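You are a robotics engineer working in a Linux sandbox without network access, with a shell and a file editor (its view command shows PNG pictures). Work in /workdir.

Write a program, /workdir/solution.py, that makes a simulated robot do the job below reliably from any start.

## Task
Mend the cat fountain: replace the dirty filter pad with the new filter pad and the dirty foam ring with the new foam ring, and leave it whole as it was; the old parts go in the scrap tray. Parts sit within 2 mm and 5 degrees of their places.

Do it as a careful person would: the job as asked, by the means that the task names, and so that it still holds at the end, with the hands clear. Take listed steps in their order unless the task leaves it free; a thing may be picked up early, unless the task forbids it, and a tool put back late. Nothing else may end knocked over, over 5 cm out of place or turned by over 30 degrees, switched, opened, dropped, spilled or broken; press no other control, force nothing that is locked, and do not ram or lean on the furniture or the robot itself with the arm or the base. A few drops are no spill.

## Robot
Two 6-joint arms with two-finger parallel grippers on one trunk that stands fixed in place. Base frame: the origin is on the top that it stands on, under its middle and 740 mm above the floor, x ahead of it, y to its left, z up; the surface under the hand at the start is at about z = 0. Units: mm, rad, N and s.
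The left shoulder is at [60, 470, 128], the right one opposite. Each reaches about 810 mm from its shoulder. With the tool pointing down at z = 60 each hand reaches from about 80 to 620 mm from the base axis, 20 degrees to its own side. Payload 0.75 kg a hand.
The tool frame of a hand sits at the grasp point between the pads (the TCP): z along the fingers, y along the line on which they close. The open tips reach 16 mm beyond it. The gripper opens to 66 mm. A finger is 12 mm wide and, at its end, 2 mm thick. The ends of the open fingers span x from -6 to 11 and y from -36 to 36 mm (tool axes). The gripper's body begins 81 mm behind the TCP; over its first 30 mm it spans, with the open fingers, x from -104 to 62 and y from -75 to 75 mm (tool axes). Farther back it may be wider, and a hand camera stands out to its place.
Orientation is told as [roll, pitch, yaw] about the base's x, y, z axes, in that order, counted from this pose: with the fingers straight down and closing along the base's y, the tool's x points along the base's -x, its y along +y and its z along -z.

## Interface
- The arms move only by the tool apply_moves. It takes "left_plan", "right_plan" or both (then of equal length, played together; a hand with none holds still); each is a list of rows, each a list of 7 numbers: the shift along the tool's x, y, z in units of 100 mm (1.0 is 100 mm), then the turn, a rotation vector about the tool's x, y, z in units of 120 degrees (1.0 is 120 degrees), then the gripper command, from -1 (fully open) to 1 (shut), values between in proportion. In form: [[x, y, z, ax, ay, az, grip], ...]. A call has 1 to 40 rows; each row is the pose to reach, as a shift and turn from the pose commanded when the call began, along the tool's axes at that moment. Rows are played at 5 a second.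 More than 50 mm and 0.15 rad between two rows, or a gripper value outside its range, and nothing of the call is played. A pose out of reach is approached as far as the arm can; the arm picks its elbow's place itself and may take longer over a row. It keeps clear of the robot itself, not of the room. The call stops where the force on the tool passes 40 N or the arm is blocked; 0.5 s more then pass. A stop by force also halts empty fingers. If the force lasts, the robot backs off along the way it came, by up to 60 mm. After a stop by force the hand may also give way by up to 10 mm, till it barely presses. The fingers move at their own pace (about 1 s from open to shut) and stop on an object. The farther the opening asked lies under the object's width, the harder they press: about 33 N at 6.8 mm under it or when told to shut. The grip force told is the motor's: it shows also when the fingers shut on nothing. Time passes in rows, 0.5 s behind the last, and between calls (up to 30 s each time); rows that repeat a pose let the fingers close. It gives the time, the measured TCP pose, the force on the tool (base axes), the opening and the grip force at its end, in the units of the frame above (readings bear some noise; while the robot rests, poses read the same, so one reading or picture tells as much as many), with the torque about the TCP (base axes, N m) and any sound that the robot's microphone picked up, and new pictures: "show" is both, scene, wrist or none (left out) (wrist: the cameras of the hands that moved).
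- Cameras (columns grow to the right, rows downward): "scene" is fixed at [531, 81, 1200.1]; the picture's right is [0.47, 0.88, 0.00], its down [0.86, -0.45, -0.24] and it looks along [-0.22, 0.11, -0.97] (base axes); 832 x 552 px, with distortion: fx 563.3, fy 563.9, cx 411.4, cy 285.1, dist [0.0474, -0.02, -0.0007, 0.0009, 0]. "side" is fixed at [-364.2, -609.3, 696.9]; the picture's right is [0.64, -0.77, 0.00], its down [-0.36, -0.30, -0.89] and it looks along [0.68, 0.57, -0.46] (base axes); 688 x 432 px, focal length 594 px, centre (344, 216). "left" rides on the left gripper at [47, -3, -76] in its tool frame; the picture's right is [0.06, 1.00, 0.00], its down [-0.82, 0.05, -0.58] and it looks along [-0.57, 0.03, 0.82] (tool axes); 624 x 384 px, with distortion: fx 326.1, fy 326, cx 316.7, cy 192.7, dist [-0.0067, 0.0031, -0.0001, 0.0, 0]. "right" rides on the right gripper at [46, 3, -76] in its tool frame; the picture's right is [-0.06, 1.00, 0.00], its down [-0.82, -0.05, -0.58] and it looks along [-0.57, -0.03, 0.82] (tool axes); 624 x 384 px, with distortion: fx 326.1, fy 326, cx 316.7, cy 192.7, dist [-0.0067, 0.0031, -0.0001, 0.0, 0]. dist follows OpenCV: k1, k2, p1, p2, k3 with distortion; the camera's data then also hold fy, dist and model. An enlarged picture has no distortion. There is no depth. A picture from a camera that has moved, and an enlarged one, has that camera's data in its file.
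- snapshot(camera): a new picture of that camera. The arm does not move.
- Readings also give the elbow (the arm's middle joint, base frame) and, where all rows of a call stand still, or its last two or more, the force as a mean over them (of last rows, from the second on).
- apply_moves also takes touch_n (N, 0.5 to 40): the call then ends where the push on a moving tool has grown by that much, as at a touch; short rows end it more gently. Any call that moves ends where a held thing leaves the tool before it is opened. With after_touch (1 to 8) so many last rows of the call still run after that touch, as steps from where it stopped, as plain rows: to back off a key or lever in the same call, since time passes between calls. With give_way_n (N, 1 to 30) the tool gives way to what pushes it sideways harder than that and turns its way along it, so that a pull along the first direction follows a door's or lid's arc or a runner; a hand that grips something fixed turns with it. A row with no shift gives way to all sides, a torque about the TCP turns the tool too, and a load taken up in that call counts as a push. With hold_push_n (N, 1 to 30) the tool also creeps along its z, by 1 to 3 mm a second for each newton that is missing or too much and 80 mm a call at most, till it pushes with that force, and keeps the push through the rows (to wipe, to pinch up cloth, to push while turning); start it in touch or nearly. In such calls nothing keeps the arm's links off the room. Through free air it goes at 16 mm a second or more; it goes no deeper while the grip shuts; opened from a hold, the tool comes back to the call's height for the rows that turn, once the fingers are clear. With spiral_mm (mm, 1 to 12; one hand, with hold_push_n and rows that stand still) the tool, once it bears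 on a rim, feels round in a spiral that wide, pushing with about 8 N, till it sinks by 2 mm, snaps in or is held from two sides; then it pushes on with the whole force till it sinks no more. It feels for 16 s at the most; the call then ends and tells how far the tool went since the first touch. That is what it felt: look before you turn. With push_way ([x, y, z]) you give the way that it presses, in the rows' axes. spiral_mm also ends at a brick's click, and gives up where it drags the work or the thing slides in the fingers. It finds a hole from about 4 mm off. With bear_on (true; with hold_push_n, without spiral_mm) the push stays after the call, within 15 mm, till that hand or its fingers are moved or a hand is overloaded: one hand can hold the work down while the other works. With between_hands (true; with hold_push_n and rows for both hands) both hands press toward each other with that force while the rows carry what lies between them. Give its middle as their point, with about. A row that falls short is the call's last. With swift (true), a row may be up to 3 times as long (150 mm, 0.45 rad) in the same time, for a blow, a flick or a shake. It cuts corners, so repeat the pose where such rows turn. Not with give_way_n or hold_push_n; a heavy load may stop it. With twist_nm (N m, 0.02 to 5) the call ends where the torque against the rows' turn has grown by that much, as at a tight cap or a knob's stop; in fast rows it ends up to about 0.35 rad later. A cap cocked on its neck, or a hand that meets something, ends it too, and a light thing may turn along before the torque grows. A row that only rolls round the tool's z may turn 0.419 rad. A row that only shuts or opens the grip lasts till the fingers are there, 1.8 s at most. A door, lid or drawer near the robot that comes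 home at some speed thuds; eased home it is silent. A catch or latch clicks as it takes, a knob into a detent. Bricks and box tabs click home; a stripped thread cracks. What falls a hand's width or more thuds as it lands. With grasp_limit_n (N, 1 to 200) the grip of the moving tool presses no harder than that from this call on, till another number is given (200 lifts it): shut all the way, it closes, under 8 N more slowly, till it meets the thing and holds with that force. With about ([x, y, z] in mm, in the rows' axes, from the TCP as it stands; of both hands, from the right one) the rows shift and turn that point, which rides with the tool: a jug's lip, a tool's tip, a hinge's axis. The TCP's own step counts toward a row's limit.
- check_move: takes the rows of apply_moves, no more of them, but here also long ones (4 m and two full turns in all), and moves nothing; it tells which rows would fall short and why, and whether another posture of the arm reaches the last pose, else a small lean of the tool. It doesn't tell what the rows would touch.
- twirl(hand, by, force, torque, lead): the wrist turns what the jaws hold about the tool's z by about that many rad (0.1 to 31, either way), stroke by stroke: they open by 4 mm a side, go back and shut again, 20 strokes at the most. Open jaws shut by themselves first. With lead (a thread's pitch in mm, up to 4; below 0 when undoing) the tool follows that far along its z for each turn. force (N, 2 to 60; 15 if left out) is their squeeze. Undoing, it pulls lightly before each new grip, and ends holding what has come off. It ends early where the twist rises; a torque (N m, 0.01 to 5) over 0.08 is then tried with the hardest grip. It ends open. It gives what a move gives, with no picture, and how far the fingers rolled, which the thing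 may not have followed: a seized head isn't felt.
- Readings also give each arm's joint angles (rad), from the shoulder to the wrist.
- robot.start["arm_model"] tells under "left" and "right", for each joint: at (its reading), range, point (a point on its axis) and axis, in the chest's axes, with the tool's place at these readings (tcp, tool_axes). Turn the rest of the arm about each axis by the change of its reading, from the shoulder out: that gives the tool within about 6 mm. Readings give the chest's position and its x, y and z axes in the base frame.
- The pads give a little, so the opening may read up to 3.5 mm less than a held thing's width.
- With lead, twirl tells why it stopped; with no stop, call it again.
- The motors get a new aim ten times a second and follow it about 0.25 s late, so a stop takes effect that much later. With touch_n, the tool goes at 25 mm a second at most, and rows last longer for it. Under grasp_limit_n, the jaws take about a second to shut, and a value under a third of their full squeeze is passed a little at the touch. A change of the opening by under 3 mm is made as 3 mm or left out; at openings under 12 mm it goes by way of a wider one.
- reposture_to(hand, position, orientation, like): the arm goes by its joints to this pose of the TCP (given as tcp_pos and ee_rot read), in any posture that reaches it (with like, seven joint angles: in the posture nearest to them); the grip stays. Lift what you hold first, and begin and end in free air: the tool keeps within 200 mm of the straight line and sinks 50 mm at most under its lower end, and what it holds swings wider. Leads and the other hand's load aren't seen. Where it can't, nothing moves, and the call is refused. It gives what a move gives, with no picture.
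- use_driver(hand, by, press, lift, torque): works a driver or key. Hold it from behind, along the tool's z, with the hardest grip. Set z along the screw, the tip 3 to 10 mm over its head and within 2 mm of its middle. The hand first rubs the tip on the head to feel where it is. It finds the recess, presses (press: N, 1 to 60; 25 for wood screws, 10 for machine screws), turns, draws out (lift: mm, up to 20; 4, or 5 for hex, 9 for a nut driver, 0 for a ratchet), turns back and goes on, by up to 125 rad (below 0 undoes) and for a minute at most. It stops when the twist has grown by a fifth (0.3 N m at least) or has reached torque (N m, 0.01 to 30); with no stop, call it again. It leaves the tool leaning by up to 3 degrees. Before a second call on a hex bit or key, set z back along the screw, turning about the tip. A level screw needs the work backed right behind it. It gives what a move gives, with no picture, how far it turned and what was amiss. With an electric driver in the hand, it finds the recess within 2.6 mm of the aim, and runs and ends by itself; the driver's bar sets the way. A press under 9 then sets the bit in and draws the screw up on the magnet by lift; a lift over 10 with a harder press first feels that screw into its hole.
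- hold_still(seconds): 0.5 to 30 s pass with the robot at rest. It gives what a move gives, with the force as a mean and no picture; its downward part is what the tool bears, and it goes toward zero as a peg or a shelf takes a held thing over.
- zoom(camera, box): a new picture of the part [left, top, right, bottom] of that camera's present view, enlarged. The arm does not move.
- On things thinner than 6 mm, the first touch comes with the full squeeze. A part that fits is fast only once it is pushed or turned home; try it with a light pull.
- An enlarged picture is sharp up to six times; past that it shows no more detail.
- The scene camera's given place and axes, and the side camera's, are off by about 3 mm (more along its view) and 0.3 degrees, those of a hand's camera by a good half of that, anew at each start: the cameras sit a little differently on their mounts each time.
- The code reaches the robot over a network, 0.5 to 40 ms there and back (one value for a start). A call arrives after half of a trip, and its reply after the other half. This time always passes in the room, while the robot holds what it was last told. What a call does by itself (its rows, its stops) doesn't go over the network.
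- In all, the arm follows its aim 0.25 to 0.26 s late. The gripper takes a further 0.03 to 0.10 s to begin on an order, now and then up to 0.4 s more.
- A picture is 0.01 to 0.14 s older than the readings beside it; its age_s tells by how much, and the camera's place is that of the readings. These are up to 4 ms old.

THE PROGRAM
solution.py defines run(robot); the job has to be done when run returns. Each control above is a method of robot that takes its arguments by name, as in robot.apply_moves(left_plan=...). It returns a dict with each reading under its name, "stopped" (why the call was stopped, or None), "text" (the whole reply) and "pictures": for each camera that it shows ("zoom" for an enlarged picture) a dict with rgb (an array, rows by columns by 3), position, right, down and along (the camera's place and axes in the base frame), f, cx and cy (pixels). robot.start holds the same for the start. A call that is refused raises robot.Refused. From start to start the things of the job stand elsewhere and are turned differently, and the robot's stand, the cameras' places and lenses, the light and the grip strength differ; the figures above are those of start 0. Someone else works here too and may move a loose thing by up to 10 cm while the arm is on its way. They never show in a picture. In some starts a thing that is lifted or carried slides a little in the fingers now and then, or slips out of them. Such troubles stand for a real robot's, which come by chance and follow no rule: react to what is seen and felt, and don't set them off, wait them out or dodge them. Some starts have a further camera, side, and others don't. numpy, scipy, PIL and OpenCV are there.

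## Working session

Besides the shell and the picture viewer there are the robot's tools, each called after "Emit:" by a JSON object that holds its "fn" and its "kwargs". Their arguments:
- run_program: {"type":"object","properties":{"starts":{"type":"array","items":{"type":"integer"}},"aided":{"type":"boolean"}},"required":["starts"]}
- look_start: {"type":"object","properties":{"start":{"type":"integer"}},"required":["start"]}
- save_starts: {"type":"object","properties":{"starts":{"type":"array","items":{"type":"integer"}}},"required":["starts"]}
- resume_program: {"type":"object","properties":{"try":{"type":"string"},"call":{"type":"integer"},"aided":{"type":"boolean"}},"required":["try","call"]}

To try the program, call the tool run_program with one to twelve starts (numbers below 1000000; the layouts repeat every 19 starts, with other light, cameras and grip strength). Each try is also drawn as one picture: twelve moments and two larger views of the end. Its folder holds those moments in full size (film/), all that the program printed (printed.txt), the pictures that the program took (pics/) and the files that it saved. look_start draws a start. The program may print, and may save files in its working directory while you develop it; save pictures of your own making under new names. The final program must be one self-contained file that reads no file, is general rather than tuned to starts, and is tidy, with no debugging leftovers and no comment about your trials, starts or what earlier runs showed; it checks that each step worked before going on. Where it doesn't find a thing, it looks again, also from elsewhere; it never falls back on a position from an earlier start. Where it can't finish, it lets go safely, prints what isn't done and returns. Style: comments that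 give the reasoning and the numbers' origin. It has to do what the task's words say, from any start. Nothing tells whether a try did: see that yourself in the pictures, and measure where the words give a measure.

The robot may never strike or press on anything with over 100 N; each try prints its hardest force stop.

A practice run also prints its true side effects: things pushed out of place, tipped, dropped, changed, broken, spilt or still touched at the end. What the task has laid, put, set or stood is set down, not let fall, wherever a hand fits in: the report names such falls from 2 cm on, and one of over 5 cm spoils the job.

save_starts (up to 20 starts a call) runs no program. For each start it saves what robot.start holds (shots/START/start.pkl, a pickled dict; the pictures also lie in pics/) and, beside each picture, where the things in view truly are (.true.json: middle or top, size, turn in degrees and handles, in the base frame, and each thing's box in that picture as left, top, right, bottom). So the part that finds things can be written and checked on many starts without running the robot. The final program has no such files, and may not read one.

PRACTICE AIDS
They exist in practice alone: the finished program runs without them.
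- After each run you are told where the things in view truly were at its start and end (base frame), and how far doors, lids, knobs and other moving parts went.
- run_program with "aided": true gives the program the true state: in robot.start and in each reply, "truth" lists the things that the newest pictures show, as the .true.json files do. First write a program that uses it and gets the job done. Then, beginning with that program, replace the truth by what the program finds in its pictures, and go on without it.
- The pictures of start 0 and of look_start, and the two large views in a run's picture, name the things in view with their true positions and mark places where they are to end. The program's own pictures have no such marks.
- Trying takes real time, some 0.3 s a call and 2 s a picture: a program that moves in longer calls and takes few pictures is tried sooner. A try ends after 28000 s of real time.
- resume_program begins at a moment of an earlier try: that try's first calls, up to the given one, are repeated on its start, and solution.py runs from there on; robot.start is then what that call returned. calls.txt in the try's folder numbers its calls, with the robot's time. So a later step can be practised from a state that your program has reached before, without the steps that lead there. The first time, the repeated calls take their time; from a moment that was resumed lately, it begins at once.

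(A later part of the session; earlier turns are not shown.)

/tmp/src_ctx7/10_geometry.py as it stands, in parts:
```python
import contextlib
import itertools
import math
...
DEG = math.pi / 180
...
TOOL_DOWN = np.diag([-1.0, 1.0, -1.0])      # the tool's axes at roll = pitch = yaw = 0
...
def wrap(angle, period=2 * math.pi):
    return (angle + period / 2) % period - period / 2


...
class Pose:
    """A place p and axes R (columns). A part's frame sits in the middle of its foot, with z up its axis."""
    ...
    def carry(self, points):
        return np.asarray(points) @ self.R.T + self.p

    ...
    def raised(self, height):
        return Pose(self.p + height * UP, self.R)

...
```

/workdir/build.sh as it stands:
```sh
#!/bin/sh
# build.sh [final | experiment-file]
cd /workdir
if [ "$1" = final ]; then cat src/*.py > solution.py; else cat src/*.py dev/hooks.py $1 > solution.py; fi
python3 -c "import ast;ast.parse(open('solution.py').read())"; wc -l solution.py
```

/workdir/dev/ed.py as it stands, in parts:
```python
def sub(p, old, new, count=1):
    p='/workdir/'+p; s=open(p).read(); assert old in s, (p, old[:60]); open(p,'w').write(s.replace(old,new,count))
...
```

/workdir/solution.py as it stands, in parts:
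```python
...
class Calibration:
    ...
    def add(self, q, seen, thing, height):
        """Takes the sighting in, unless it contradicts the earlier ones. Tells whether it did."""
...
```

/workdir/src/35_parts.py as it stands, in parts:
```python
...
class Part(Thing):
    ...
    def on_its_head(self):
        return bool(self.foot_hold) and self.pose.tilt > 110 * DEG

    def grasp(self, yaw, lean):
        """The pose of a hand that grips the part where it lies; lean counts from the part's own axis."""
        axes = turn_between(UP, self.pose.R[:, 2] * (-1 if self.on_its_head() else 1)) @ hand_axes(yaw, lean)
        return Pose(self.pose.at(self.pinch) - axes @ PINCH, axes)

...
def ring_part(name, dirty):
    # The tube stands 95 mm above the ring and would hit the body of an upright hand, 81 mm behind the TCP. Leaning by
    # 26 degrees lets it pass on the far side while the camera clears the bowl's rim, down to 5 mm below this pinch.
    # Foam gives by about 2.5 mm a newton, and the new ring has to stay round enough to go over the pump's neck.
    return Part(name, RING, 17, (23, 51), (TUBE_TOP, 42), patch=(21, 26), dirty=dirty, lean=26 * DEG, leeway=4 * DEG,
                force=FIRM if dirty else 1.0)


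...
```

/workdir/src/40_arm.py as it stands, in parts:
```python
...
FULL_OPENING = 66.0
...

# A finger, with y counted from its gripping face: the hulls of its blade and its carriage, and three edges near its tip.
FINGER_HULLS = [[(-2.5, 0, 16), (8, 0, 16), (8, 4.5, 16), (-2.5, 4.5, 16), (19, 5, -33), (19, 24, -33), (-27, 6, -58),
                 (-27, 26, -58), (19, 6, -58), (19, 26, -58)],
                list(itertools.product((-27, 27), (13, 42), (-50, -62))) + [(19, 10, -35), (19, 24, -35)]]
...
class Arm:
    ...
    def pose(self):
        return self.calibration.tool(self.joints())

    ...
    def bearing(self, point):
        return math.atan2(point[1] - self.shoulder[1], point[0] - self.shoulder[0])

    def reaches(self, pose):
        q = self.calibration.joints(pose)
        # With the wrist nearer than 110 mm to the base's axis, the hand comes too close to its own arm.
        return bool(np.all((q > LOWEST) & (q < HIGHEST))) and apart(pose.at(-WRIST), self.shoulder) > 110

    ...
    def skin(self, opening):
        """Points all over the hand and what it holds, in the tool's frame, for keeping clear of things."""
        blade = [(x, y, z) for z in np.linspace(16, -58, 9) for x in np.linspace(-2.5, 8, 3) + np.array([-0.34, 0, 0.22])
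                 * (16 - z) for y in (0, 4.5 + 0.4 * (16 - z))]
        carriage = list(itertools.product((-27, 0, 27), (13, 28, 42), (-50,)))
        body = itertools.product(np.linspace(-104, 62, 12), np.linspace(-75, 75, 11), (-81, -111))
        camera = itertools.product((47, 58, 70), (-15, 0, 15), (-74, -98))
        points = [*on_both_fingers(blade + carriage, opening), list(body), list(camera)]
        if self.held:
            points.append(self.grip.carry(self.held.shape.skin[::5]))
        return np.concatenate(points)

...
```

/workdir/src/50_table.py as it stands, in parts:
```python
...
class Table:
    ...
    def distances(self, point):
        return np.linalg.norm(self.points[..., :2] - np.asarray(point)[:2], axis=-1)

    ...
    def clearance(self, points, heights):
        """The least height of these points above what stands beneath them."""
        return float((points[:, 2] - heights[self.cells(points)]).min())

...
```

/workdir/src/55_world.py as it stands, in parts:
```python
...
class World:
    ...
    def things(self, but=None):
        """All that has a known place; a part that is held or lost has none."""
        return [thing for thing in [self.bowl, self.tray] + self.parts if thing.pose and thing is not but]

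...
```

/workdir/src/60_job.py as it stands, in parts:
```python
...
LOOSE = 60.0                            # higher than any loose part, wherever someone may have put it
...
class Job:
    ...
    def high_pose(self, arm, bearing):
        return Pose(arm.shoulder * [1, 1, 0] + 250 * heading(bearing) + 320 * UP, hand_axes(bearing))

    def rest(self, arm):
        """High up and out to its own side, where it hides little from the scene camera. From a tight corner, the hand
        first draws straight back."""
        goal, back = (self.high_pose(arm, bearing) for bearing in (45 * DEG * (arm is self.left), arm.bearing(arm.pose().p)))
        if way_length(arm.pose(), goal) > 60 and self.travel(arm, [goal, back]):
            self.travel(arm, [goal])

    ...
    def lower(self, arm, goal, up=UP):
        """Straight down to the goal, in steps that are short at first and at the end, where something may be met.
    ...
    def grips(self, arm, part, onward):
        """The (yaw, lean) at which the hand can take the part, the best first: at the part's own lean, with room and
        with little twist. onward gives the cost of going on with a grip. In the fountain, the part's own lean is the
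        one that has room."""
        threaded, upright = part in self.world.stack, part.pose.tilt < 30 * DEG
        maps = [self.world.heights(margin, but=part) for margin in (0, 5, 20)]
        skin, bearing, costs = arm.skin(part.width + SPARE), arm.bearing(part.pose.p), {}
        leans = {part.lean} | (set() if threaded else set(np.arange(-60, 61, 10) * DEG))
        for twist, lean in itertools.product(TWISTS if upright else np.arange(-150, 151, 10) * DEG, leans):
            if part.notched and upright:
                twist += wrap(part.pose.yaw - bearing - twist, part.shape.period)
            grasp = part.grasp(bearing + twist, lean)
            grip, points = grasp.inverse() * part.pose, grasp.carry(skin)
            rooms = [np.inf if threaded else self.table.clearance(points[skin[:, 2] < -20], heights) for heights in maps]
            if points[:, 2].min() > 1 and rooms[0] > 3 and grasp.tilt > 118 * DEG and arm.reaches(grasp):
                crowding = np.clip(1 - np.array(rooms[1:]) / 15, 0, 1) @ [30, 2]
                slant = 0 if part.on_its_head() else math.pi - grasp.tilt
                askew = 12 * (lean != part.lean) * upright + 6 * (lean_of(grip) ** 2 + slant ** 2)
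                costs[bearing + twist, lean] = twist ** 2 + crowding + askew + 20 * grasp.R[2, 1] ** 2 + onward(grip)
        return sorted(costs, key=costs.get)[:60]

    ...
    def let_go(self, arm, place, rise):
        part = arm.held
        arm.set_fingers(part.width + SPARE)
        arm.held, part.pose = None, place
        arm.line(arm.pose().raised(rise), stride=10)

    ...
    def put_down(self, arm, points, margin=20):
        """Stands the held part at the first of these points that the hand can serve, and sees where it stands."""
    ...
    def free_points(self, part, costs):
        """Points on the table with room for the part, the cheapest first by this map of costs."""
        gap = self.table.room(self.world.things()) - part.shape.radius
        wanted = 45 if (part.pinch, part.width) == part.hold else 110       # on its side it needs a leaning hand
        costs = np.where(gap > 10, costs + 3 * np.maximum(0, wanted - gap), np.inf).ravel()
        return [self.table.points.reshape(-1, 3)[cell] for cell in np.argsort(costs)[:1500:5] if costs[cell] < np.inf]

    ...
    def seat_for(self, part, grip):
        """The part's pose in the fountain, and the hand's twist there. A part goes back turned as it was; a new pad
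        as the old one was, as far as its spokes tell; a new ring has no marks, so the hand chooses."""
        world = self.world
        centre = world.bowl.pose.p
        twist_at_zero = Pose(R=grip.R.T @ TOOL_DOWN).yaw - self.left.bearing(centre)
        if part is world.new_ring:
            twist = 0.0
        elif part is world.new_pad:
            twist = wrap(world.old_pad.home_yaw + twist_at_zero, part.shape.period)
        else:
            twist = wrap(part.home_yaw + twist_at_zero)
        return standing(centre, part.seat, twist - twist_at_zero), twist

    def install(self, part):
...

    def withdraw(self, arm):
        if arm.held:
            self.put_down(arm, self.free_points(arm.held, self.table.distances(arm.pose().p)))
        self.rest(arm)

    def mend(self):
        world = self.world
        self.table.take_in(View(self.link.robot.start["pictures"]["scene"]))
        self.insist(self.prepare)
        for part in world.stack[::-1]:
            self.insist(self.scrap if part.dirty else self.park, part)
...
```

```bash
cd /workdir && cat dev/hooks.py | head -150; cat dev/ev dev/inj dev/lg; ls runs/040_start23 runs/040_start27
```

```text
# ======== development hooks (not part of the final program)
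import pickle as _pk, time as _tm, functools as _ft, traceback as _tb, os as _os
np.set_printoptions(precision=2, suppress=True, linewidth=200)
class _D:
    f = None; depth = 0; calls = 0; truth = {}; job = None; pic = 0; t0 = _tm.process_time(); time = 0; last_pic = ''
def _log(*a):
    if _D.f is None: _D.f = open('log.txt', 'w')
    print(f"{_D.calls:4d} {_D.time:6.1f} {_tm.process_time()-_D.t0:5.0f}s " + '  ' * _D.depth + ' '.join(str(x) for x in a), file=_D.f, flush=True)
def _fmt(x):
    if isinstance(x, Pose): return f"<{x.p} tilt{x.tilt/DEG:.1f} yaw{x.yaw/DEG:.1f}>" if x.R[2,2] > 0 else f"<H{x.p} lean{180-x.tilt/DEG:.1f} yaw{Pose(R=x.R@TOOL_DOWN).yaw/DEG:.0f}>"
    if isinstance(x, Thing): return x.name
    if isinstance(x, Arm): return x.side
    if isinstance(x, Sighting): return f"[{_fmt(x.pose)} share{x.share:.2f} n{x.count}]"
    if isinstance(x, (float, np.floating)): return f"{x:.2f}"
    if isinstance(x, (tuple, list)) and len(x) < 5: return '(' + ','.join(_fmt(y) for y in x) + ')'
    if isinstance(x, View): return getattr(x, 'tag', 'view')
    if callable(x) or isinstance(x, (Model, list)) or (isinstance(x, np.ndarray) and x.size > 6): return '.'
    return str(x)
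def _trace(cls, name, after=None, quiet=False):
    f = getattr(cls, name, None)
    if f is None: return
    @_ft.wraps(f)
    def g(self, *a, **k):
        if not quiet: _log(name, *[_fmt(x) for x in a])
        _D.depth += 1
        try: r = f(self, *a, **k)
        except Exception as e:
            _D.depth -= 1; _log('!!', name, type(e).__name__, e); raise
        _D.depth -= 1
        if after:
            t = after(self, r, *a, **k)
            if t: _log(name if quiet else '=', t)
        return r
    setattr(cls, name, g)
_TN = {'fountain': 'cat fountain bowl', 'new foam ring': 'foam ring', 'new filter pad': 'filter pad'}
def _true(thing):
    t = _D.truth.get(_TN.get(thing.name, thing.name))
    if not t: return ''
    c = np.array(t.get('centre', t.get('top')))
    return f"true{c} foot{t.get('foot_top_z',[0])[0]} tilt{t.get('tilt')} yaw{t['yaw']}"
_call = Link.call
def _link_call(self, control, **k):
    r = _call(self, control, **k); _D.calls += 1; _D.time = r.get('time', _D.time); _D.text = r.get('text', '')
    for t in r.get('truth') or []:
        if 'top' in t: t = {**t, 'name': t['name'] + ' top'}
        o = _D.truth.get(t['name']); _D.truth[t['name']] = t
        held = [_TN.get(a.held.name, a.held.name) for a in (_D.job.left, _D.job.right) if a.held] if _D.job else []
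        c = lambda t: np.array(t.get('centre', t.get('top')))
        if o and t['name'] not in held and (norm(c(o) - c(t)) > 1.5 or abs(wrap(o['yaw'] - t['yaw'], 360)) > 2):
            _log('TRUTH', t['name'], c(o), o['yaw'], '->', c(t), t['yaw'], 'tilt', t.get('tilt'))
    if r.get('stopped'): _log('STOPPED', r['stopped'])
    if r.get('sound'): _log('SOUND', r['sound'])
    return r
Link.call = _link_call
_vinit = View.__init__
def _view_init(self, picture):
    _vinit(self, picture); _D.pic += 1; self.tag = f"v{_D.pic:03d}"; _D.last_pic = self.tag
View.__init__ = _view_init
_search = search
def search(view, model, guess, doubt, *a, **k):
    r = _search(view, model, guess, doubt, *a, **k)
    _log('search', view.tag, _fmt(r), 'd', r.pose.p - guess.p)
    _D.n = getattr(_D, 'n', 0) + 1
    _os.makedirs('v', exist_ok=True)
    if not getattr(view, 'saved', False):
        view.saved = True; cv2.imwrite(f'v/{view.tag}.png', view.rgb[..., ::-1])
    slim = lambda s: dict(outline=s.outline, circles=s.circles, walls=s.walls, marks=s.marks, period=s.period, thickness=s.thickness)
    pp = lambda p: (p.p, p.R)
    _D.recs = getattr(_D, 'recs', [])
    with open('searches.pkl', 'ab') as f:
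        _pk.dump(dict(tag=view.tag, cam=pp(view.camera), focal=view.focal, centre=view.centre, dist=view.dist, hidden=cv2.imencode('.png', view.hidden)[1], joints=view.joints,
                      bodies=[(slim(s), pp(p)) for s, p in model.bodies], others=[(slim(s), pp(p)) for s, p in model.others], guess=pp(guess), doubt=doubt, a=a, k=k, pose=pp(r.pose), share=r.share, count=r.count), f)
    return r
_support = support
def support(*a):
    r = _support(*a); _log('SUPPORT', _fmt(r)); return r
def _off(arm, goal): return f"off{arm.pose().p-goal.p} {turn_vector(arm.pose().R@goal.R.T)/DEG} F{arm.reading('force')} w{arm.reading('width')}"
_trace(Arm, 'along', lambda s, r, c, *a, **k: f"{_fmt(c[-1])} {_off(s, c[-1])}", quiet=True)
_follow = Arm.follow
def _fol(self, poses, *a, **k):
    q0, a0 = self.joints(), self.aim
    try: return _follow(self, poses, *a, **k)
    finally:
        with open('joints.pkl', 'ab') as f: _pk.dump(dict(call=_D.calls, side=self.side, q0=q0, aim0=a0, want=self.calibration.joints(poses[-1]), aim=self.aim, q=self.joints(), rows=len(poses), path=np.array([self.calibration.joints(p) for p in poses]), F=self.reading('force'), held=self.held and self.held.name, lead=dict(self.lead), a=a, k=k), f)
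Arm.follow = _fol
_tc = Arm.take_command
def _take(self, aim):
    p, t = self.pose(), _D.time; _tc(self, aim); _log('SYNC', self.pose().p - p.p, turn_vector(self.pose().R @ p.R.T) / DEG, round(_D.time - t, 1))
Arm.take_command = _take
_trace(Arm, 'set_fingers', lambda s, r, *a, **k: f"{a} -> {r} gf{s.reading('gripper_force')}", quiet=True)
_trace(Calibration, 'add', lambda s, r, q, seen, t, h: f"{r} {_fmt(seen)} label{t.label} cost{s.cost:.0f} n{len(s.records)} place{s.places.get(t.label)}", quiet=True)
_trace(World, 'sight', lambda s, r, arm, thing, *a, **k: f"{r} {_fmt(thing.pose)} {_true(thing)}")
_fused = fused
def fused(s, g, d):
    s = list(s); r = _fused(s, g, d); s and _log('GAUGE', [_fmt(x) for x in s], _fmt(r), 'dz', round(r.p[2] - g.p[2], 2)); return r
_trace(World, 'gauge', lambda s, r, arm, thing, *a, **k: f"{_fmt(thing.pose)} {_true(thing)}")
_trace(World, 'discover', lambda s, r, view, thing, *a, **k: f"{r} {_fmt(thing.pose)} {_true(thing)}")
_trace(World, 'trace', lambda s, r, view, thing, *a, **k: f"{r} {_fmt(thing.pose)} {_true(thing)}")
_trace(Arm, 'can_follow', lambda s, r, *a, **k: '' if r else 'REJECT ' + _D.text[:150], quiet=True)
_trace(Job, 'check_grip', lambda s, r, arm: f"grip pinch{arm.grip.at(arm.held.pinch)-PINCH} axis{arm.grip.R[:,2]/DEG} {_true(arm.held)}")
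_trace(Job, 'lower', lambda s, r, *a, **k: _fmt(r))
for _n in [n for n, v in vars(Job).items() if callable(v) and n not in ('__init__', 'check_grip', 'lower', 'travel', 'viewpoints', 'places', 'seat_for', 'survey', 'grips', 'routes', 'views', 'other', 'high_pose', 'free_points', 'tray_points', 'undone', 'sites')]: _trace(Job, _n)
_recover = Job.recover
def _rec(self, reason):
    _D.rec = getattr(_D, 'rec', 0) + 1
    if _D.rec < 6:
        for cam in ('scene', 'left'):
            r = self.link.call('snapshot', camera=cam); cv2.imwrite(f'rec{_D.rec}_{cam}.png', r['pictures'][cam]['rgb'][..., ::-1])
    return _recover(self, reason)
Job.recover = _rec
_jinit = Job.__init__
def _job_init(self, robot): _D.job = self; _jinit(self, robot)
Job.__init__ = _job_init
# ---- checkpoints
_G = globals()
_SHARED = {id(v): k for k, v in list(_G.items()) if isinstance(v, (Shape, type)) and (isinstance(v, Shape) or v.__module__ == Job.__module__)}
class _Pickler(_pk.Pickler):
    def persistent_id(self, o):
        if o is _D.robot: return 'robot'
        return _SHARED.get(id(o))
class _Unpickler(_pk.Unpickler):
    def persistent_load(self, k): return _D.robot if k == 'robot' else _G[k]
def _save():
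    _os.makedirs('ck', exist_ok=True)
    link = _D.job.link; keep = link.readings
    link.readings = {k: v for k, v in keep.items() if k not in ('pictures', 'truth')}
    with open(f'ck/{_D.calls}.pkl', 'wb') as f: _Pickler(f).dump((_D.job, _D.calls, _D.truth, next(_labels)))
    link.readings = keep
def _load(path):
    global _labels
    with open(f'/workdir/runs/{path}', 'rb') as f: _D.job, _D.calls, _D.truth, n = _Unpickler(f).load()
    _labels = itertools.count(n + 1)
    return _D.job
for _n in ('insist', 'thread', 'put_down', 'trace'):
    def _wrap(f):
        def g(self, *a, **k): _save(); return f(self, *a, **k)
        return g
    setattr(Job, _n, _wrap(getattr(Job, _n)))
def _shot(name, *cams):
    for cam in cams or ('left',):
        r = _D.job.link.call('snapshot', camera=cam); cv2.imwrite(f'{name}_{cam}.png', r['pictures'][cam]['rgb'][..., ::-1])
_run = run
def run(robot):
    _D.truth.update({t['name']: t for t in robot.start.get('truth') or [] if 'top' not in t})
    _D.robot = robot
    try: _G.get('experiment', _run)(robot)
    except Exception:
        _log(_tb.format_exc()); print(_tb.format_exc().splitlines()[-1][-120:])
#!/bin/sh
# ev run : the events of each start
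for d in /workdir/runs/$1*; do echo "== $(basename $d) $(tail -1 $d/printed.txt)"; awk '/!!/{ if (last==$1) next; last=$1 } /TRUTH|STOPPED|SOUND|!!|add False/' $d/log.txt | sed -E 's/^ *([0-9]+) +[0-9.]+ +[0-9]+s/\1/; s/  */ /g; s/\[ /[/g; s/ \]/]/g; s/; the commanded pose.*//' | cut -c1-${3:-140} | head -${2:-12}; done
#!/bin/sh
for d in /workdir/runs/$1*; do echo "== $(basename $d)"; awk '/!!/{ if (last==$1) next; last=$1; k=$0; sub(/.*(Setback|NoWay|DeadEnd)/,"",k); if (k==pk) next; pk=k } /STOPPED/{pk=""} /STOPPED|!!/{ if ($0 !~ /injected slip|slipped out|along Setback/) print } / trace \(/{t=1} t&&/= (True|False).*true/{print; t=0}' $d/log.txt | sed -E 's/^ *([0-9]+) +[0-9.]+ +[0-9]+s/\1/; s/  */ /g; s/\[ /[/g; s/ \]/]/g; s/; the commanded pose.*//; s/\.[0-9]*//g; s/ yaw-?[0-9]+//g; s/STOPPED //' | cut -c1-110 | head -${2:-20}; done
#!/bin/sh
# lg run from to [pattern to drop]
awk -v a=$2 -v b=$3 '$1>=a && $1<=b' /workdir/runs/$1*/log.txt | grep -v -E "${4:-^$}" | sed -E 's/^ *([0-9]+) +[0-9.]+ +[0-9]+s/\1/; s/  */ /g; s/\[ /[/g; s/ \]/]/g' | cut -c1-200
runs/040_start23:
calls.txt
ck
film
film.png
joints.pkl
log.txt
pics
printed.txt
rec1_left.png
rec1_scene.png
rec2_left.png
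rec2_scene.png
rec3_left.png
rec3_scene.png
rec4_left.png
rec4_scene.png
rec5_left.png
rec5_scene.png
searches.pkl
solution.py
v

runs/040_start27:
calls.txt
ck
film
film.png
joints.pkl
log.txt
pics
printed.txt
rec1_left.png
rec1_scene.png
rec2_left.png
rec2_scene.png
rec3_left.png
rec3_scene.png
rec4_left.png
rec4_scene.png
rec5_left.png
rec5_scene.png
searches.pkl
solution.py
v
```

```bash
cd /workdir && grep -n "scrap tray top" runs/040_start23/log.txt | head -20; echo; grep -n -i "dome" runs/040_start27/log.txt | cut -c1-200 | head -80
```

```text
406: 255  336.8    19s             TRUTH scrap tray top [ 390. -120.    4.] -90.0 -> [ 389. -108.    4.] -89.0 tilt None

157: 100  137.2    14s   insist . steel dome
158: 100  137.2    14s     park steel dome
159: 100  137.2    14s       fetch left steel dome
160: 100  137.2    14s         take_over left steel dome
162: 100  137.2    14s         pick left steel dome .
163: 100  137.2    14s           locate left steel dome
166: 104  143.3    14s             sight left steel dome 20 v029
174: 108  148.5    14s           sight left steel dome
192: 120  163.6    14s           lift left steel dome -1.16
218: 138  191.2    15s         sight left steel dome
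1150: 688  936.6    42s   insist . steel dome
1151: 688  936.6    42s     install steel dome
1152: 688  936.6    42s       fetch left steel dome .
1153: 688  936.6    42s         take_over left steel dome
1155: 688  936.6    42s         pick left steel dome .
1156: 688  936.6    42s           locate left steel dome
1159: 692  945.2    42s             sight left steel dome 20 v116
1166: 696  950.4    43s           sight left steel dome
1186: 711  967.9    43s           lift left steel dome 0.47
1191: 713  969.8    43s       thread steel dome
1194: 716  973.9    43s           STOPPED injected steel dome <[408.27 405.77  93.31] tilt0.5 yaw72.1>
1202: 722  978.9    43s       !! check_grip Setback the steel dome has slipped out
1203: 722  978.9    43s     !! recover Setback the steel dome has slipped out
1204: 722  978.9    43s     recover the steel dome has slipped out
1207: 722  978.9    43s       trace steel dome
1220: 739 1002.6    43s         trace (v121,v122,v123) steel dome [402.9 517.4] 89.50
1236: 739 1002.6    45s     install steel dome
1245: 743 1010.7    45s       fetch left steel dome .
1246: 743 1010.7    45s         take_over left steel dome
1248: 743 1010.7    45s         pick left steel dome .
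1249: 743 1010.7    45s           locate left steel dome
1252: 747 1017.0    45s             sight left steel dome 20 v125
1259: 751 1022.3    46s           sight left steel dome
1276: 763 1036.7    46s           lift left steel dome -0.04
1281: 765 1038.6    46s       thread steel dome
1317: 790 1071.5    46s       inspect steel dome
1318: 790 1071.5    46s         locate left steel dome 0.96
1321: 794 1075.9    46s           sight left steel dome 20 v131
1326: 794 1075.9    46s         locate left steel dome -0.96
1329: 798 1082.6    46s           sight left steel dome 20 v132
1334: 798 1082.6    47s         gauge left steel dome (v131,v132)
```

```bash
cd /workdir && dev/lg 040_start23 215 258 'search|SYNC|add ' | head -90
```

```text
216 along <H[343.7 -167.26 178.84] lean0.0 yaw47> off[0.86 -0.45 -0.28] [-0.27 -0.13 0.15] F[-8.6 -8.6 -5.5] w66.0
217 sight right scrap tray 20 v047
217 = True <[385.92 -118.79 0.] tilt0.0 yaw91.3> true[390. -120. 15.] foot0.0 tilt0 yaw-90.0
217 pick right dirty filter pad .
217 locate right dirty filter pad
220 along <H[160.69 -37.61 118.22] lean0.0 yaw77> off[0.05 1.46 2.61] [0.48 -0.05 -0.29] F[0.6 -0.9 4.1] w66.0
221 sight right dirty filter pad 20 v048
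221 = True <[167.16 -0.87 0.] tilt0.0 yaw2.9> true[171. -2. 11.] foot0.0 tilt0 yaw-178.0
222 set_fingers (64.0,) -> 66.0 gf0.2
225 along <H[167.72 1.56 60.5] lean0.0 yaw77> off[-0.42 -1.2 -0.79] [-0.25 0.04 -0.01] F[1. 2.4 4.2] w66.0
225 sight right dirty filter pad
226 = True <[166.87 -0.38 0.] tilt0.0 yaw2.1> true[171. -2. 11.] foot0.0 tilt0 yaw-178.0
227 along <H[167.42 2.06 60.5] lean0.0 yaw77> off[0.11 -0.55 -3.22] [-0.29 0.26 -0.13] F[-1.4 -4. 1.2] w66.0
228 along <H[167.42 2.06 60.5] lean0.0 yaw77> off[0.6 -0.58 -3.07] [-0.31 0.03 0.1] F[1. 1.6 -4.] w66.0
229 along <H[167.42 2.06 60.5] lean0.0 yaw77> off[-0.41 -0.68 -2.57] [-0.38 0.04 0.11] F[0.9 1.7 -4.9] w66.0
230 along <H[167.42 2.06 60.5] lean0.0 yaw77> off[0.07 1.61 0.75] [0.57 -0.11 -0.27] F[1.8 16.3 -0.5] w66.0
231 along <H[167.42 2.06 60.5] lean0.0 yaw77> off[-0.55 -1.05 0.17] [-0.42 0.23 -0.21] F[-3.7 -14.2 -1.7] w66.0
232 along <H[167.42 2.06 60.5] lean0.0 yaw77> off[-0.24 -1.04 0.08] [-0.32 0.27 0.3] F[-0.5 2.5 4.1] w66.0
232 lower right <H[167.42 2.06 25.5] lean0.0 yaw77> [0. 0. 1.]
233 along <H[167.42 2.06 56.58] lean0.0 yaw77> off[0.66 0.7 1.34] [0.16 -0.11 -0.39] F[1.2 2.8 4.7] w66.0
234 along <H[167.42 2.06 52.58] lean0.0 yaw77> off[-0.31 0.33 1.6] [0.11 0.18 -0.07] F[1.3 2.8 3.7] w66.0
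235 along <H[167.42 2.06 48.58] lean0.0 yaw77> off[0.53 0.27 0.32] [-0.06 -0.16 0.07] F[0.9 3.3 3.9] w66.0
236 along <H[167.42 2.06 42.58] lean0.0 yaw77> off[-0.5 0.04 -1.19] [-0.12 -0.17 0.23] F[0. 0.2 3.6] w66.0
237 along <H[167.42 2.06 33.58] lean0.0 yaw77> off[0.31 0.13 0.42] [0.06 -0.17 0.16] F[0.2 2.8 3.4] w66.0
238 along <H[167.42 2.06 27.5] lean0.0 yaw77> off[-0.11 0.05 0.35] [0.09 0.09 -0.] F[0.1 3.6 3.6] w66.0
239 along <H[167.42 2.06 25.5] lean0.0 yaw77> off[0.17 0.44 -0.15] [0.37 0.03 -0.04] F[1.1 3. 3.2] w66.0
239 = 0.00
240 set_fingers (0, 15.0) -> 39.7 gf12.8
240 lift right dirty filter pad 1.35
241 along <H[167.4 1.88 48.64] lean0.1 yaw77> off[0.78 -1.9 -6.38] [-0.47 0.14 0.24] F[-0.7 -1.3 -6.7] w39.7
241 check_grip right
242 = grip pinch[-0.37 -0.18 -1.78] axis[0.14 -0.03 -57.3] true[171. -4. 29.] foot18.0 tilt0 yaw-178.0
242 put_down right . 5
245 along <H[389.01 -157.1 87.72] lean0.1 yaw44> off[-0.9 -0.81 -2.7] [-0.29 0.37 -0.17] F[8.5 9.4 -1.3] w39.7
245 review
246 check_grip right
247 = grip pinch[-0.32 -0.2 -1.79] axis[0.16 -0.06 -57.3] true[389. -162. 71.] foot60.0 tilt1 yaw148.0
247 lower right <H[389.04 -157.05 25.7] lean0.2 yaw43>
248 along <H[389.04 -157.05 81.02] lean0.2 yaw43> off[0.34 0.74 0.88] [0.03 -0.07 -0.07] F[0.2 0.6 3.9] w39.7
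249 along <H[389.04 -157.05 77.02] lean0.2 yaw43> off[-0.02 0.4 0.87] [0.06 -0.12 -0.11] F[1.6 2.6 4.] w39.7
250 along <H[389.04 -157.05 73.02] lean0.2 yaw43> off[0.37 -0.41 -0.57] [0.33 -0.01 -0.11] F[1.4 1.6 3.3] w39.7
251 along <H[389.04 -157.05 67.02] lean0.2 yaw43> off[0. -0.06 0.72] [0.23 0.06 -0.15] F[2.5 1.1 3.8] w39.7
252 along <H[389.04 -157.05 58.02] lean0.2 yaw43> off[0.61 0.34 0.31] [0.29 -0.04 -0.23] F[2.5 2.6 3.8] w39.7
253 along <H[389.04 -157.05 44.52] lean0.2 yaw43> off[-0.55 0.28 -0.61] [0.25 -0.08 -0.13] F[0.4 -0.1 2.4] w39.7
254 along <H[389.04 -157.05 29.52] lean0.2 yaw43> off[-0.7 0.58 -0.96] [0.13 -0.21 0.02] F[2.1 1.4 4.6] w39.7
255 TRUTH scrap tray top [390. -120. 4.] -90.0 -> [389. -108. 4.] -89.0 tilt None
255 TRUTH scrap tray [390. -120. 15.] -90.0 -> [389. -108. 15.] -89.0 tilt 0
255 along <H[389.04 -157.05 25.7] lean0.2 yaw43> off[-0.48 -0.31 0.97] [0.04 -0.06 -0.04] F[-6.1 -6.1 2.5] w39.5
255 = 0.00
255 let_go right <[387.58 -158.71 4.] tilt0.0 yaw-31.6> 45
256 set_fingers (64.0,) -> 64.4 gf0.0
257 along <H[389.05 -157.28 71.45] lean0.2 yaw43> off[-1.38 -0.3 -2.14] [-0.09 0.32 0.09] F[-0.4 -0.1 -6.6] w64.4
257 sight right dirty filter pad
258 = True <[387.12 -159.17 4.] tilt0.0 yaw-28.7> true[389. -161. 15.] foot4.0 tilt0 yaw151.0
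258 insist . filter holder
258 park filter holder
258 fetch left filter holder
258 take_over left filter holder
258 rest right
```

```bash
cd /workdir && dev/lg 040_start27 713 745 'search|SYNC|add ' | head -60
```

```text
713 = grip pinch[-0.25 -0.01 0.11] axis[0.51 0.02 -57.29] true[395. 633. 43.] foot18.0 tilt1 yaw19.0
713 thread steel dome
716 TRUTH leaflet [581. 261. 133.] -89.0 -> [591. 252. 133.] -92.0 tilt 0
716 STOPPED injected steel dome <[408.27 405.77 93.31] tilt0.5 yaw72.1>
717 !! along Setback the left arm was stopped: injected slip
717 !! thread Setback the left arm was stopped: injected slip
717 !! install Setback the left arm was stopped: injected slip
719 recover the left arm was stopped: injected slip
719 check_grip left
721 set_fingers (0, 15.0) -> 0.0 gf20.3
722 set_fingers (50.0,) -> 50.0 gf0.2
722 !! check_grip Setback the steel dome has slipped out
722 !! recover Setback the steel dome has slipped out
722 recover the steel dome has slipped out
722 rise left
722 rise right
722 trace steel dome
722 rest left
725 along <H[236.78 646.78 320.] lean0.0 yaw45> off[0.52 -1.39 0.58] [0.19 -0.13 -0.41] F[0.8 0.1 -6.2] w50.0
725 rest right
726 rest right
727 set_fingers (66.0,) -> 65.9 gf0.1
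730 along <H[347.8 512. 173.21] lean0.0 yaw8> off[-0.68 0.09 -0.08] [0.15 0.12 0.3] F[1. 0.1 5.1] w65.9
734 along <H[380.02 466.98 173.21] lean0.0 yaw68> off[-0.55 0.6 -0.53] [-0.12 0.05 -0.21] F[-8.3 2.2 -2.6] w65.9
738 along <H[370.67 562.41 173.21] lean0.0 yaw-52> off[1.62 0.45 -0.09] [0.04 -0.23 0.14] F[-7.9 -2. -4.1] w65.9
739 trace (v121,v122,v123) steel dome [402.9 517.4] 89.50
739 GAUGE ['[<[402.38 516.67 -0.82] tilt0.2 yaw-0.0> share0.94 n235]', '[<[402.12 516.7 -0.63] tilt0.1 yaw-0.0> share0.96 n240]', '[<[402.48 516.64 -1.18] tilt0.0 yaw-0.0> share0.95 n236]'] <[402.24 5
739 GAUGE ['[<[402.13 516.64 -0.25] tilt0.2 yaw0.8> share0.95 n236]', '[<[402.06 516.55 -0.3] tilt0.1 yaw0.8> share0.96 n237]', '[<[402.26 516.94 -0.34] tilt0.1 yaw0.8> share0.95 n235]'] <[402.21 516.
739 SUPPORT [<[402.21 516.73 -0.47] tilt0.1 yaw0.7> share0.95 n710]
739 = True <[402.21 516.73 -0.47] tilt0.1 yaw71.9> true[409. 514. 24.] foot0.0 tilt0 yaw3.0
739 install steel dome
739 rest right
739 locate left fountain
742 along <H[174.29 213.15 206.15] lean0.0 yaw-66> off[-0.41 0.29 0.03] [0.25 0.13 0.4] F[3.6 -7.6 3.] w65.9
743 sight left fountain 20 v124
743 = True <[191.07 166.93 0.] tilt0.0 yaw15.9> true[196. 166. 69.] foot0.0 tilt0 yaw-74.0
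743 fetch left steel dome .
743 take_over left steel dome
743 rest right
743 pick left steel dome .
743 locate left steel dome
```

```bash
cd /workdir && rm -rf /tmp/src_ctx8 && cp -r src /tmp/src_ctx8 && awk 'length>120{print FILENAME": "FNR": "length}' src/*.py; cat dev/ed.py; python3 -m pyflakes --version 2>&1 | head -1; python3 -m pycodestyle --version 2>&1 | head -1; ./build.sh final; python3 - <<'E'
import ast,re
src=open('/workdir/solution.py').read()
t=ast.parse(src)
names=set()
for n in ast.walk(t):
    if isinstance(n,(ast.FunctionDef,ast.ClassDef)): names.add(n.name)
    if isinstance(n,ast.Name) and isinstance(n.ctx,ast.Store): names.add(n.id)
    if isinstance(n,ast.Attribute) and isinstance(n.ctx,ast.Store): names.add(n.attr)
    if isinstance(n,ast.arg): names.add(n.arg)
loads={n.id for n in ast.walk(t) if isinstance(n,ast.Name) and isinstance(n.ctx,ast.Load)}|{n.attr for n in ast.walk(t) if isinstance(n,ast.Attribute) and isinstance(n.ctx,ast.Load)}
print(sorted(names-loads))
for f in ast.walk(t):
    if isinstance(f,ast.FunctionDef):
        st={n.id for n in ast.walk(f) if isinstance(n,ast.Name) and isinstance(n.ctx,ast.Store)}|{a.arg for a in f.args.args}
        ld={n.id for n in ast.walk(f) if isinstance(n,ast.Name) and isinstance(n.ctx,ast.Load)}
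        u=st-ld-{'_','self'}
        if u: print(f.name,u)
E
```

```text
src/40_arm.py: 15: 121
src/40_arm.py: 330: 121
src/60_job.py: 58: 125
src/60_job.py: 203: 121
def sub(p, old, new, count=1):
    p='/workdir/'+p; s=open(p).read(); assert old in s, (p, old[:60]); open(p,'w').write(s.replace(old,new,count))
def cut(p, a, b, new):
    p='/workdir/'+p; s=open(p).read(); i=s.index(a); j=s.index(b,i) if b else len(s); open(p,'w').write(s[:i]+new+s[j:])
python3.13: No module named pyflakes
python3.13: No module named pycodestyle
1929 solution.py
['_', '__mul__', 'run']
looks_right {'view', 'pose'}
```

```bash
cd /workdir && grep -h "set_fingers (0, 1.0)" runs/040*/log.txt | awk '{print $(NF-1), $NF}' | head -20 | tr '\n' ';'; echo; grep -h -A1 "set_fingers (0, 15.0)" runs/040*/log.txt | grep -B1 "lift.*dirty foam" | grep set_f | awk '{print $(NF-1), $NF}' | head -20 | tr '\n' ';'; echo; grep -h -A1 -E "set_fingers \(0, [2-9].0\)" runs/028*/log.txt | grep set_f | awk '{print $(NF-3),$(NF-1), $NF}' | head -12 | tr '\n' ';'; echo; cat dev/centre.py | head -30
```

```text
47.0 gf2.3;44.2 gf1.3;44.8 gf2.6;48.2 gf0.5;45.3 gf1.9;44.2 gf4.8;42.4 gf2.7;45.0 gf7.6;
48.9 gf13.6;49.7 gf12.6;49.7 gf13.2;48.9 gf13.4;48.9 gf13.8;49.3 gf15.8;49.0 gf12.7;49.8 gf13.7;49.3 gf15.2;49.7 gf15.0;

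import re,sys,glob,numpy as np
np.set_printoptions(precision=1,suppress=True,floatmode='fixed',sign=' ')
for d in sorted(glob.glob(f'/workdir/runs/{sys.argv[1]}*')):
    out=[];place=None
    for l in open(d+'/log.txt'):
        m=re.search(r'add True.*place\[([^\]]+)\]',l)
        if m: place=np.array(m.group(1).split(),float)
        m=re.search(r'GAUGE.*\] <\[([^\]]+)\] tilt([0-9.]+)',l)
        if m:
            p=np.array(m.group(1).split(),float); out.append(f'{p[2]:.0f}:{p[:2]-place}')
    print(d.split('/')[-1],*out)
```

```bash
cd /workdir && python3 - <<'E'
exec(open('dev/ed.py').read())
sub('src/10_geometry.py','import contextlib\n','''"""Mends the cat fountain: a new filter pad and a new foam ring go in, and the dirty ones go to the scrap tray.

From the bottom up, these parts are threaded on the pump's riser tube: foam ring, pump cage, filter holder, filter pad,
steel dome and flower spout. The left arm takes them off one by one, stands the clean ones on free spots of the table
and threads them back together with the new ones. The right arm helps where the left one does not reach, as at the tray.

Things are found by fitting the edges of their known shapes to pictures. The same fits calibrate the arms, whose
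readings are several degrees off. Each step is checked by sight or by feel; after a setback the program sees how things
stand and begins that step again.

Lengths are in mm, angles in rad and forces in N, in the robot's base frame unless noted otherwise.
"""

import contextlib
''')
sub('src/35_parts.py','''    # Foam gives by about 2.5 mm a newton, and the new ring has to stay round enough to go over the pump's neck.
''','''    # The new ring's foam is soft and has to stay round enough to go over the pump's neck: it gets the lightest grip.
''')
sub('src/40_arm.py','''# A finger, with y counted from its gripping face: the hulls of its blade and its carriage, and three edges near its tip.
''','''# A finger as the hand's camera shows it, with y counted from its gripping face: the hulls of its blade and its carriage,
# and three edges near its tip.
''')
sub('src/40_arm.py','''        """Points all over the hand and what it holds, in the tool's frame, for keeping clear of things."""
        blade = [(x, y, z) for z in np.linspace(16, -58, 9) for x in np.linspace(-2.5, 8, 3) + np.array([-0.34, 0, 0.22])
                 * (16 - z) for y in (0, 4.5 + 0.4 * (16 - z))]
''','''        """Points all over the hand and what it holds, in the tool's frame, for keeping clear of things. The fingers
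        follow FINGER_HULLS; the body and the camera are as the gripper's data give them."""
        blade = [(x, y, 16 - back) for back in np.linspace(0, 74, 9)
                 for x in (-2.5 - 0.34 * back, 2.75, 8 + 0.22 * back) for y in (0, 4.5 + 0.4 * back)]
''')
sub('src/60_job.py','''        goal, back = (self.high_pose(arm, bearing) for bearing in (45 * DEG * (arm is self.left), arm.bearing(arm.pose().p)))
''','''        goal = self.high_pose(arm, 45 * DEG if arm is self.left else 0)
        back = self.high_pose(arm, arm.bearing(arm.pose().p))
''')
sub('src/60_job.py','''            rooms = [np.inf if threaded else self.table.clearance(points[skin[:, 2] < -20], heights) for heights in maps]
''','''            body = points[skin[:, 2] < -20]
            rooms = [np.inf if threaded else self.table.clearance(body, heights) for heights in maps]
''')
sub('src/60_job.py','''            if points[:, 2].min() > 1 and rooms[0] > 3 and grasp.tilt > 118 * DEG and arm.reaches(grasp):
                crowding = np.clip(1 - np.array(rooms[1:]) / 15, 0, 1) @ [30, 2]
                slant = 0 if part.on_its_head() else math.pi - grasp.tilt
''','''            if points[:, 2].min() > 1 and rooms[0] > 3 and grasp.tilt > 118 * DEG and arm.reaches(grasp):
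                # A twist by 1 rad costs 1. Anything is better than a near miss, and a twist better than a new grip.
                crowding = np.clip(1 - np.array(rooms[1:]) / 15, 0, 1) @ [30, 2]
                slant = 0 if part.on_its_head() else math.pi - grasp.tilt
''')
sub('src/60_job.py','''        twist_at_zero = Pose(R=grip.R.T @ TOOL_DOWN).yaw - self.left.bearing(centre)
        if part is world.new_ring:
            twist = 0.0
        elif part is world.new_pad:
            twist = wrap(world.old_pad.home_yaw + twist_at_zero, part.shape.period)
        else:
            twist = wrap(part.home_yaw + twist_at_zero)
''','''        twist_at_zero = Pose(R=grip.R.T @ TOOL_DOWN).yaw - self.left.bearing(centre)
        home_yaw = (world.old_pad if part is world.new_pad else part).home_yaw
        if part is world.new_ring or home_yaw is None:
            twist = 0.0
        elif part is world.new_pad:
            twist = wrap(home_yaw + twist_at_zero, part.shape.period)
        else:
            twist = wrap(home_yaw + twist_at_zero)
''')
sub('src/60_job.py','''    def withdraw(self, arm):
        if arm.held:
            self.put_down(arm, self.free_points(arm.held, self.table.distances(arm.pose().p)))
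        self.rest(arm)
''','''    def withdraw(self, arm):
        """Empties the hand and takes it away. With no way to a free spot, the part is set on whatever lies below."""
        if arm.held:
            with contextlib.suppress(NoWay):
                self.put_down(arm, self.free_points(arm.held, self.table.distances(arm.pose().p)))
        if arm.held:
            self.lower(arm, arm.pose().raised(-arm.pose().carry(arm.skin(FULL_OPENING))[:, 2].min()))
            self.let_go(arm, arm.pose() * arm.grip, LOOSE)
        self.rest(arm)
''')
E
awk 'length>120{print FILENAME": "FNR": "length}' src/*.py; ./build.sh
```

```text
src/40_arm.py: 15: 121
2104 solution.py
```

```bash
cd /workdir && python3 - <<'E'
exec(open('dev/ed.py').read())
sub('src/40_arm.py','''# A finger as the hand's camera shows it, with y counted from its gripping face: the hulls of its blade and its carriage,
# and three edges near its tip.
''','''# A finger as the hand's camera shows it, with y counted from its gripping face: the hulls of its blade and its
# carriage, and three edges near its tip.
''')
E
awk 'length>120{print FILENAME": "FNR": "length}' src/*.py; ./build.sh final; grep -n -E "open\(|pickle|truth|imwrite|print\(" solution.py
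```

```text
1953 solution.py
1948:        print(f"Cannot finish: {reason}.")
1953:    print("Not done: " + "; ".join(undone) + "." if undone else "The fountain is mended.")
```

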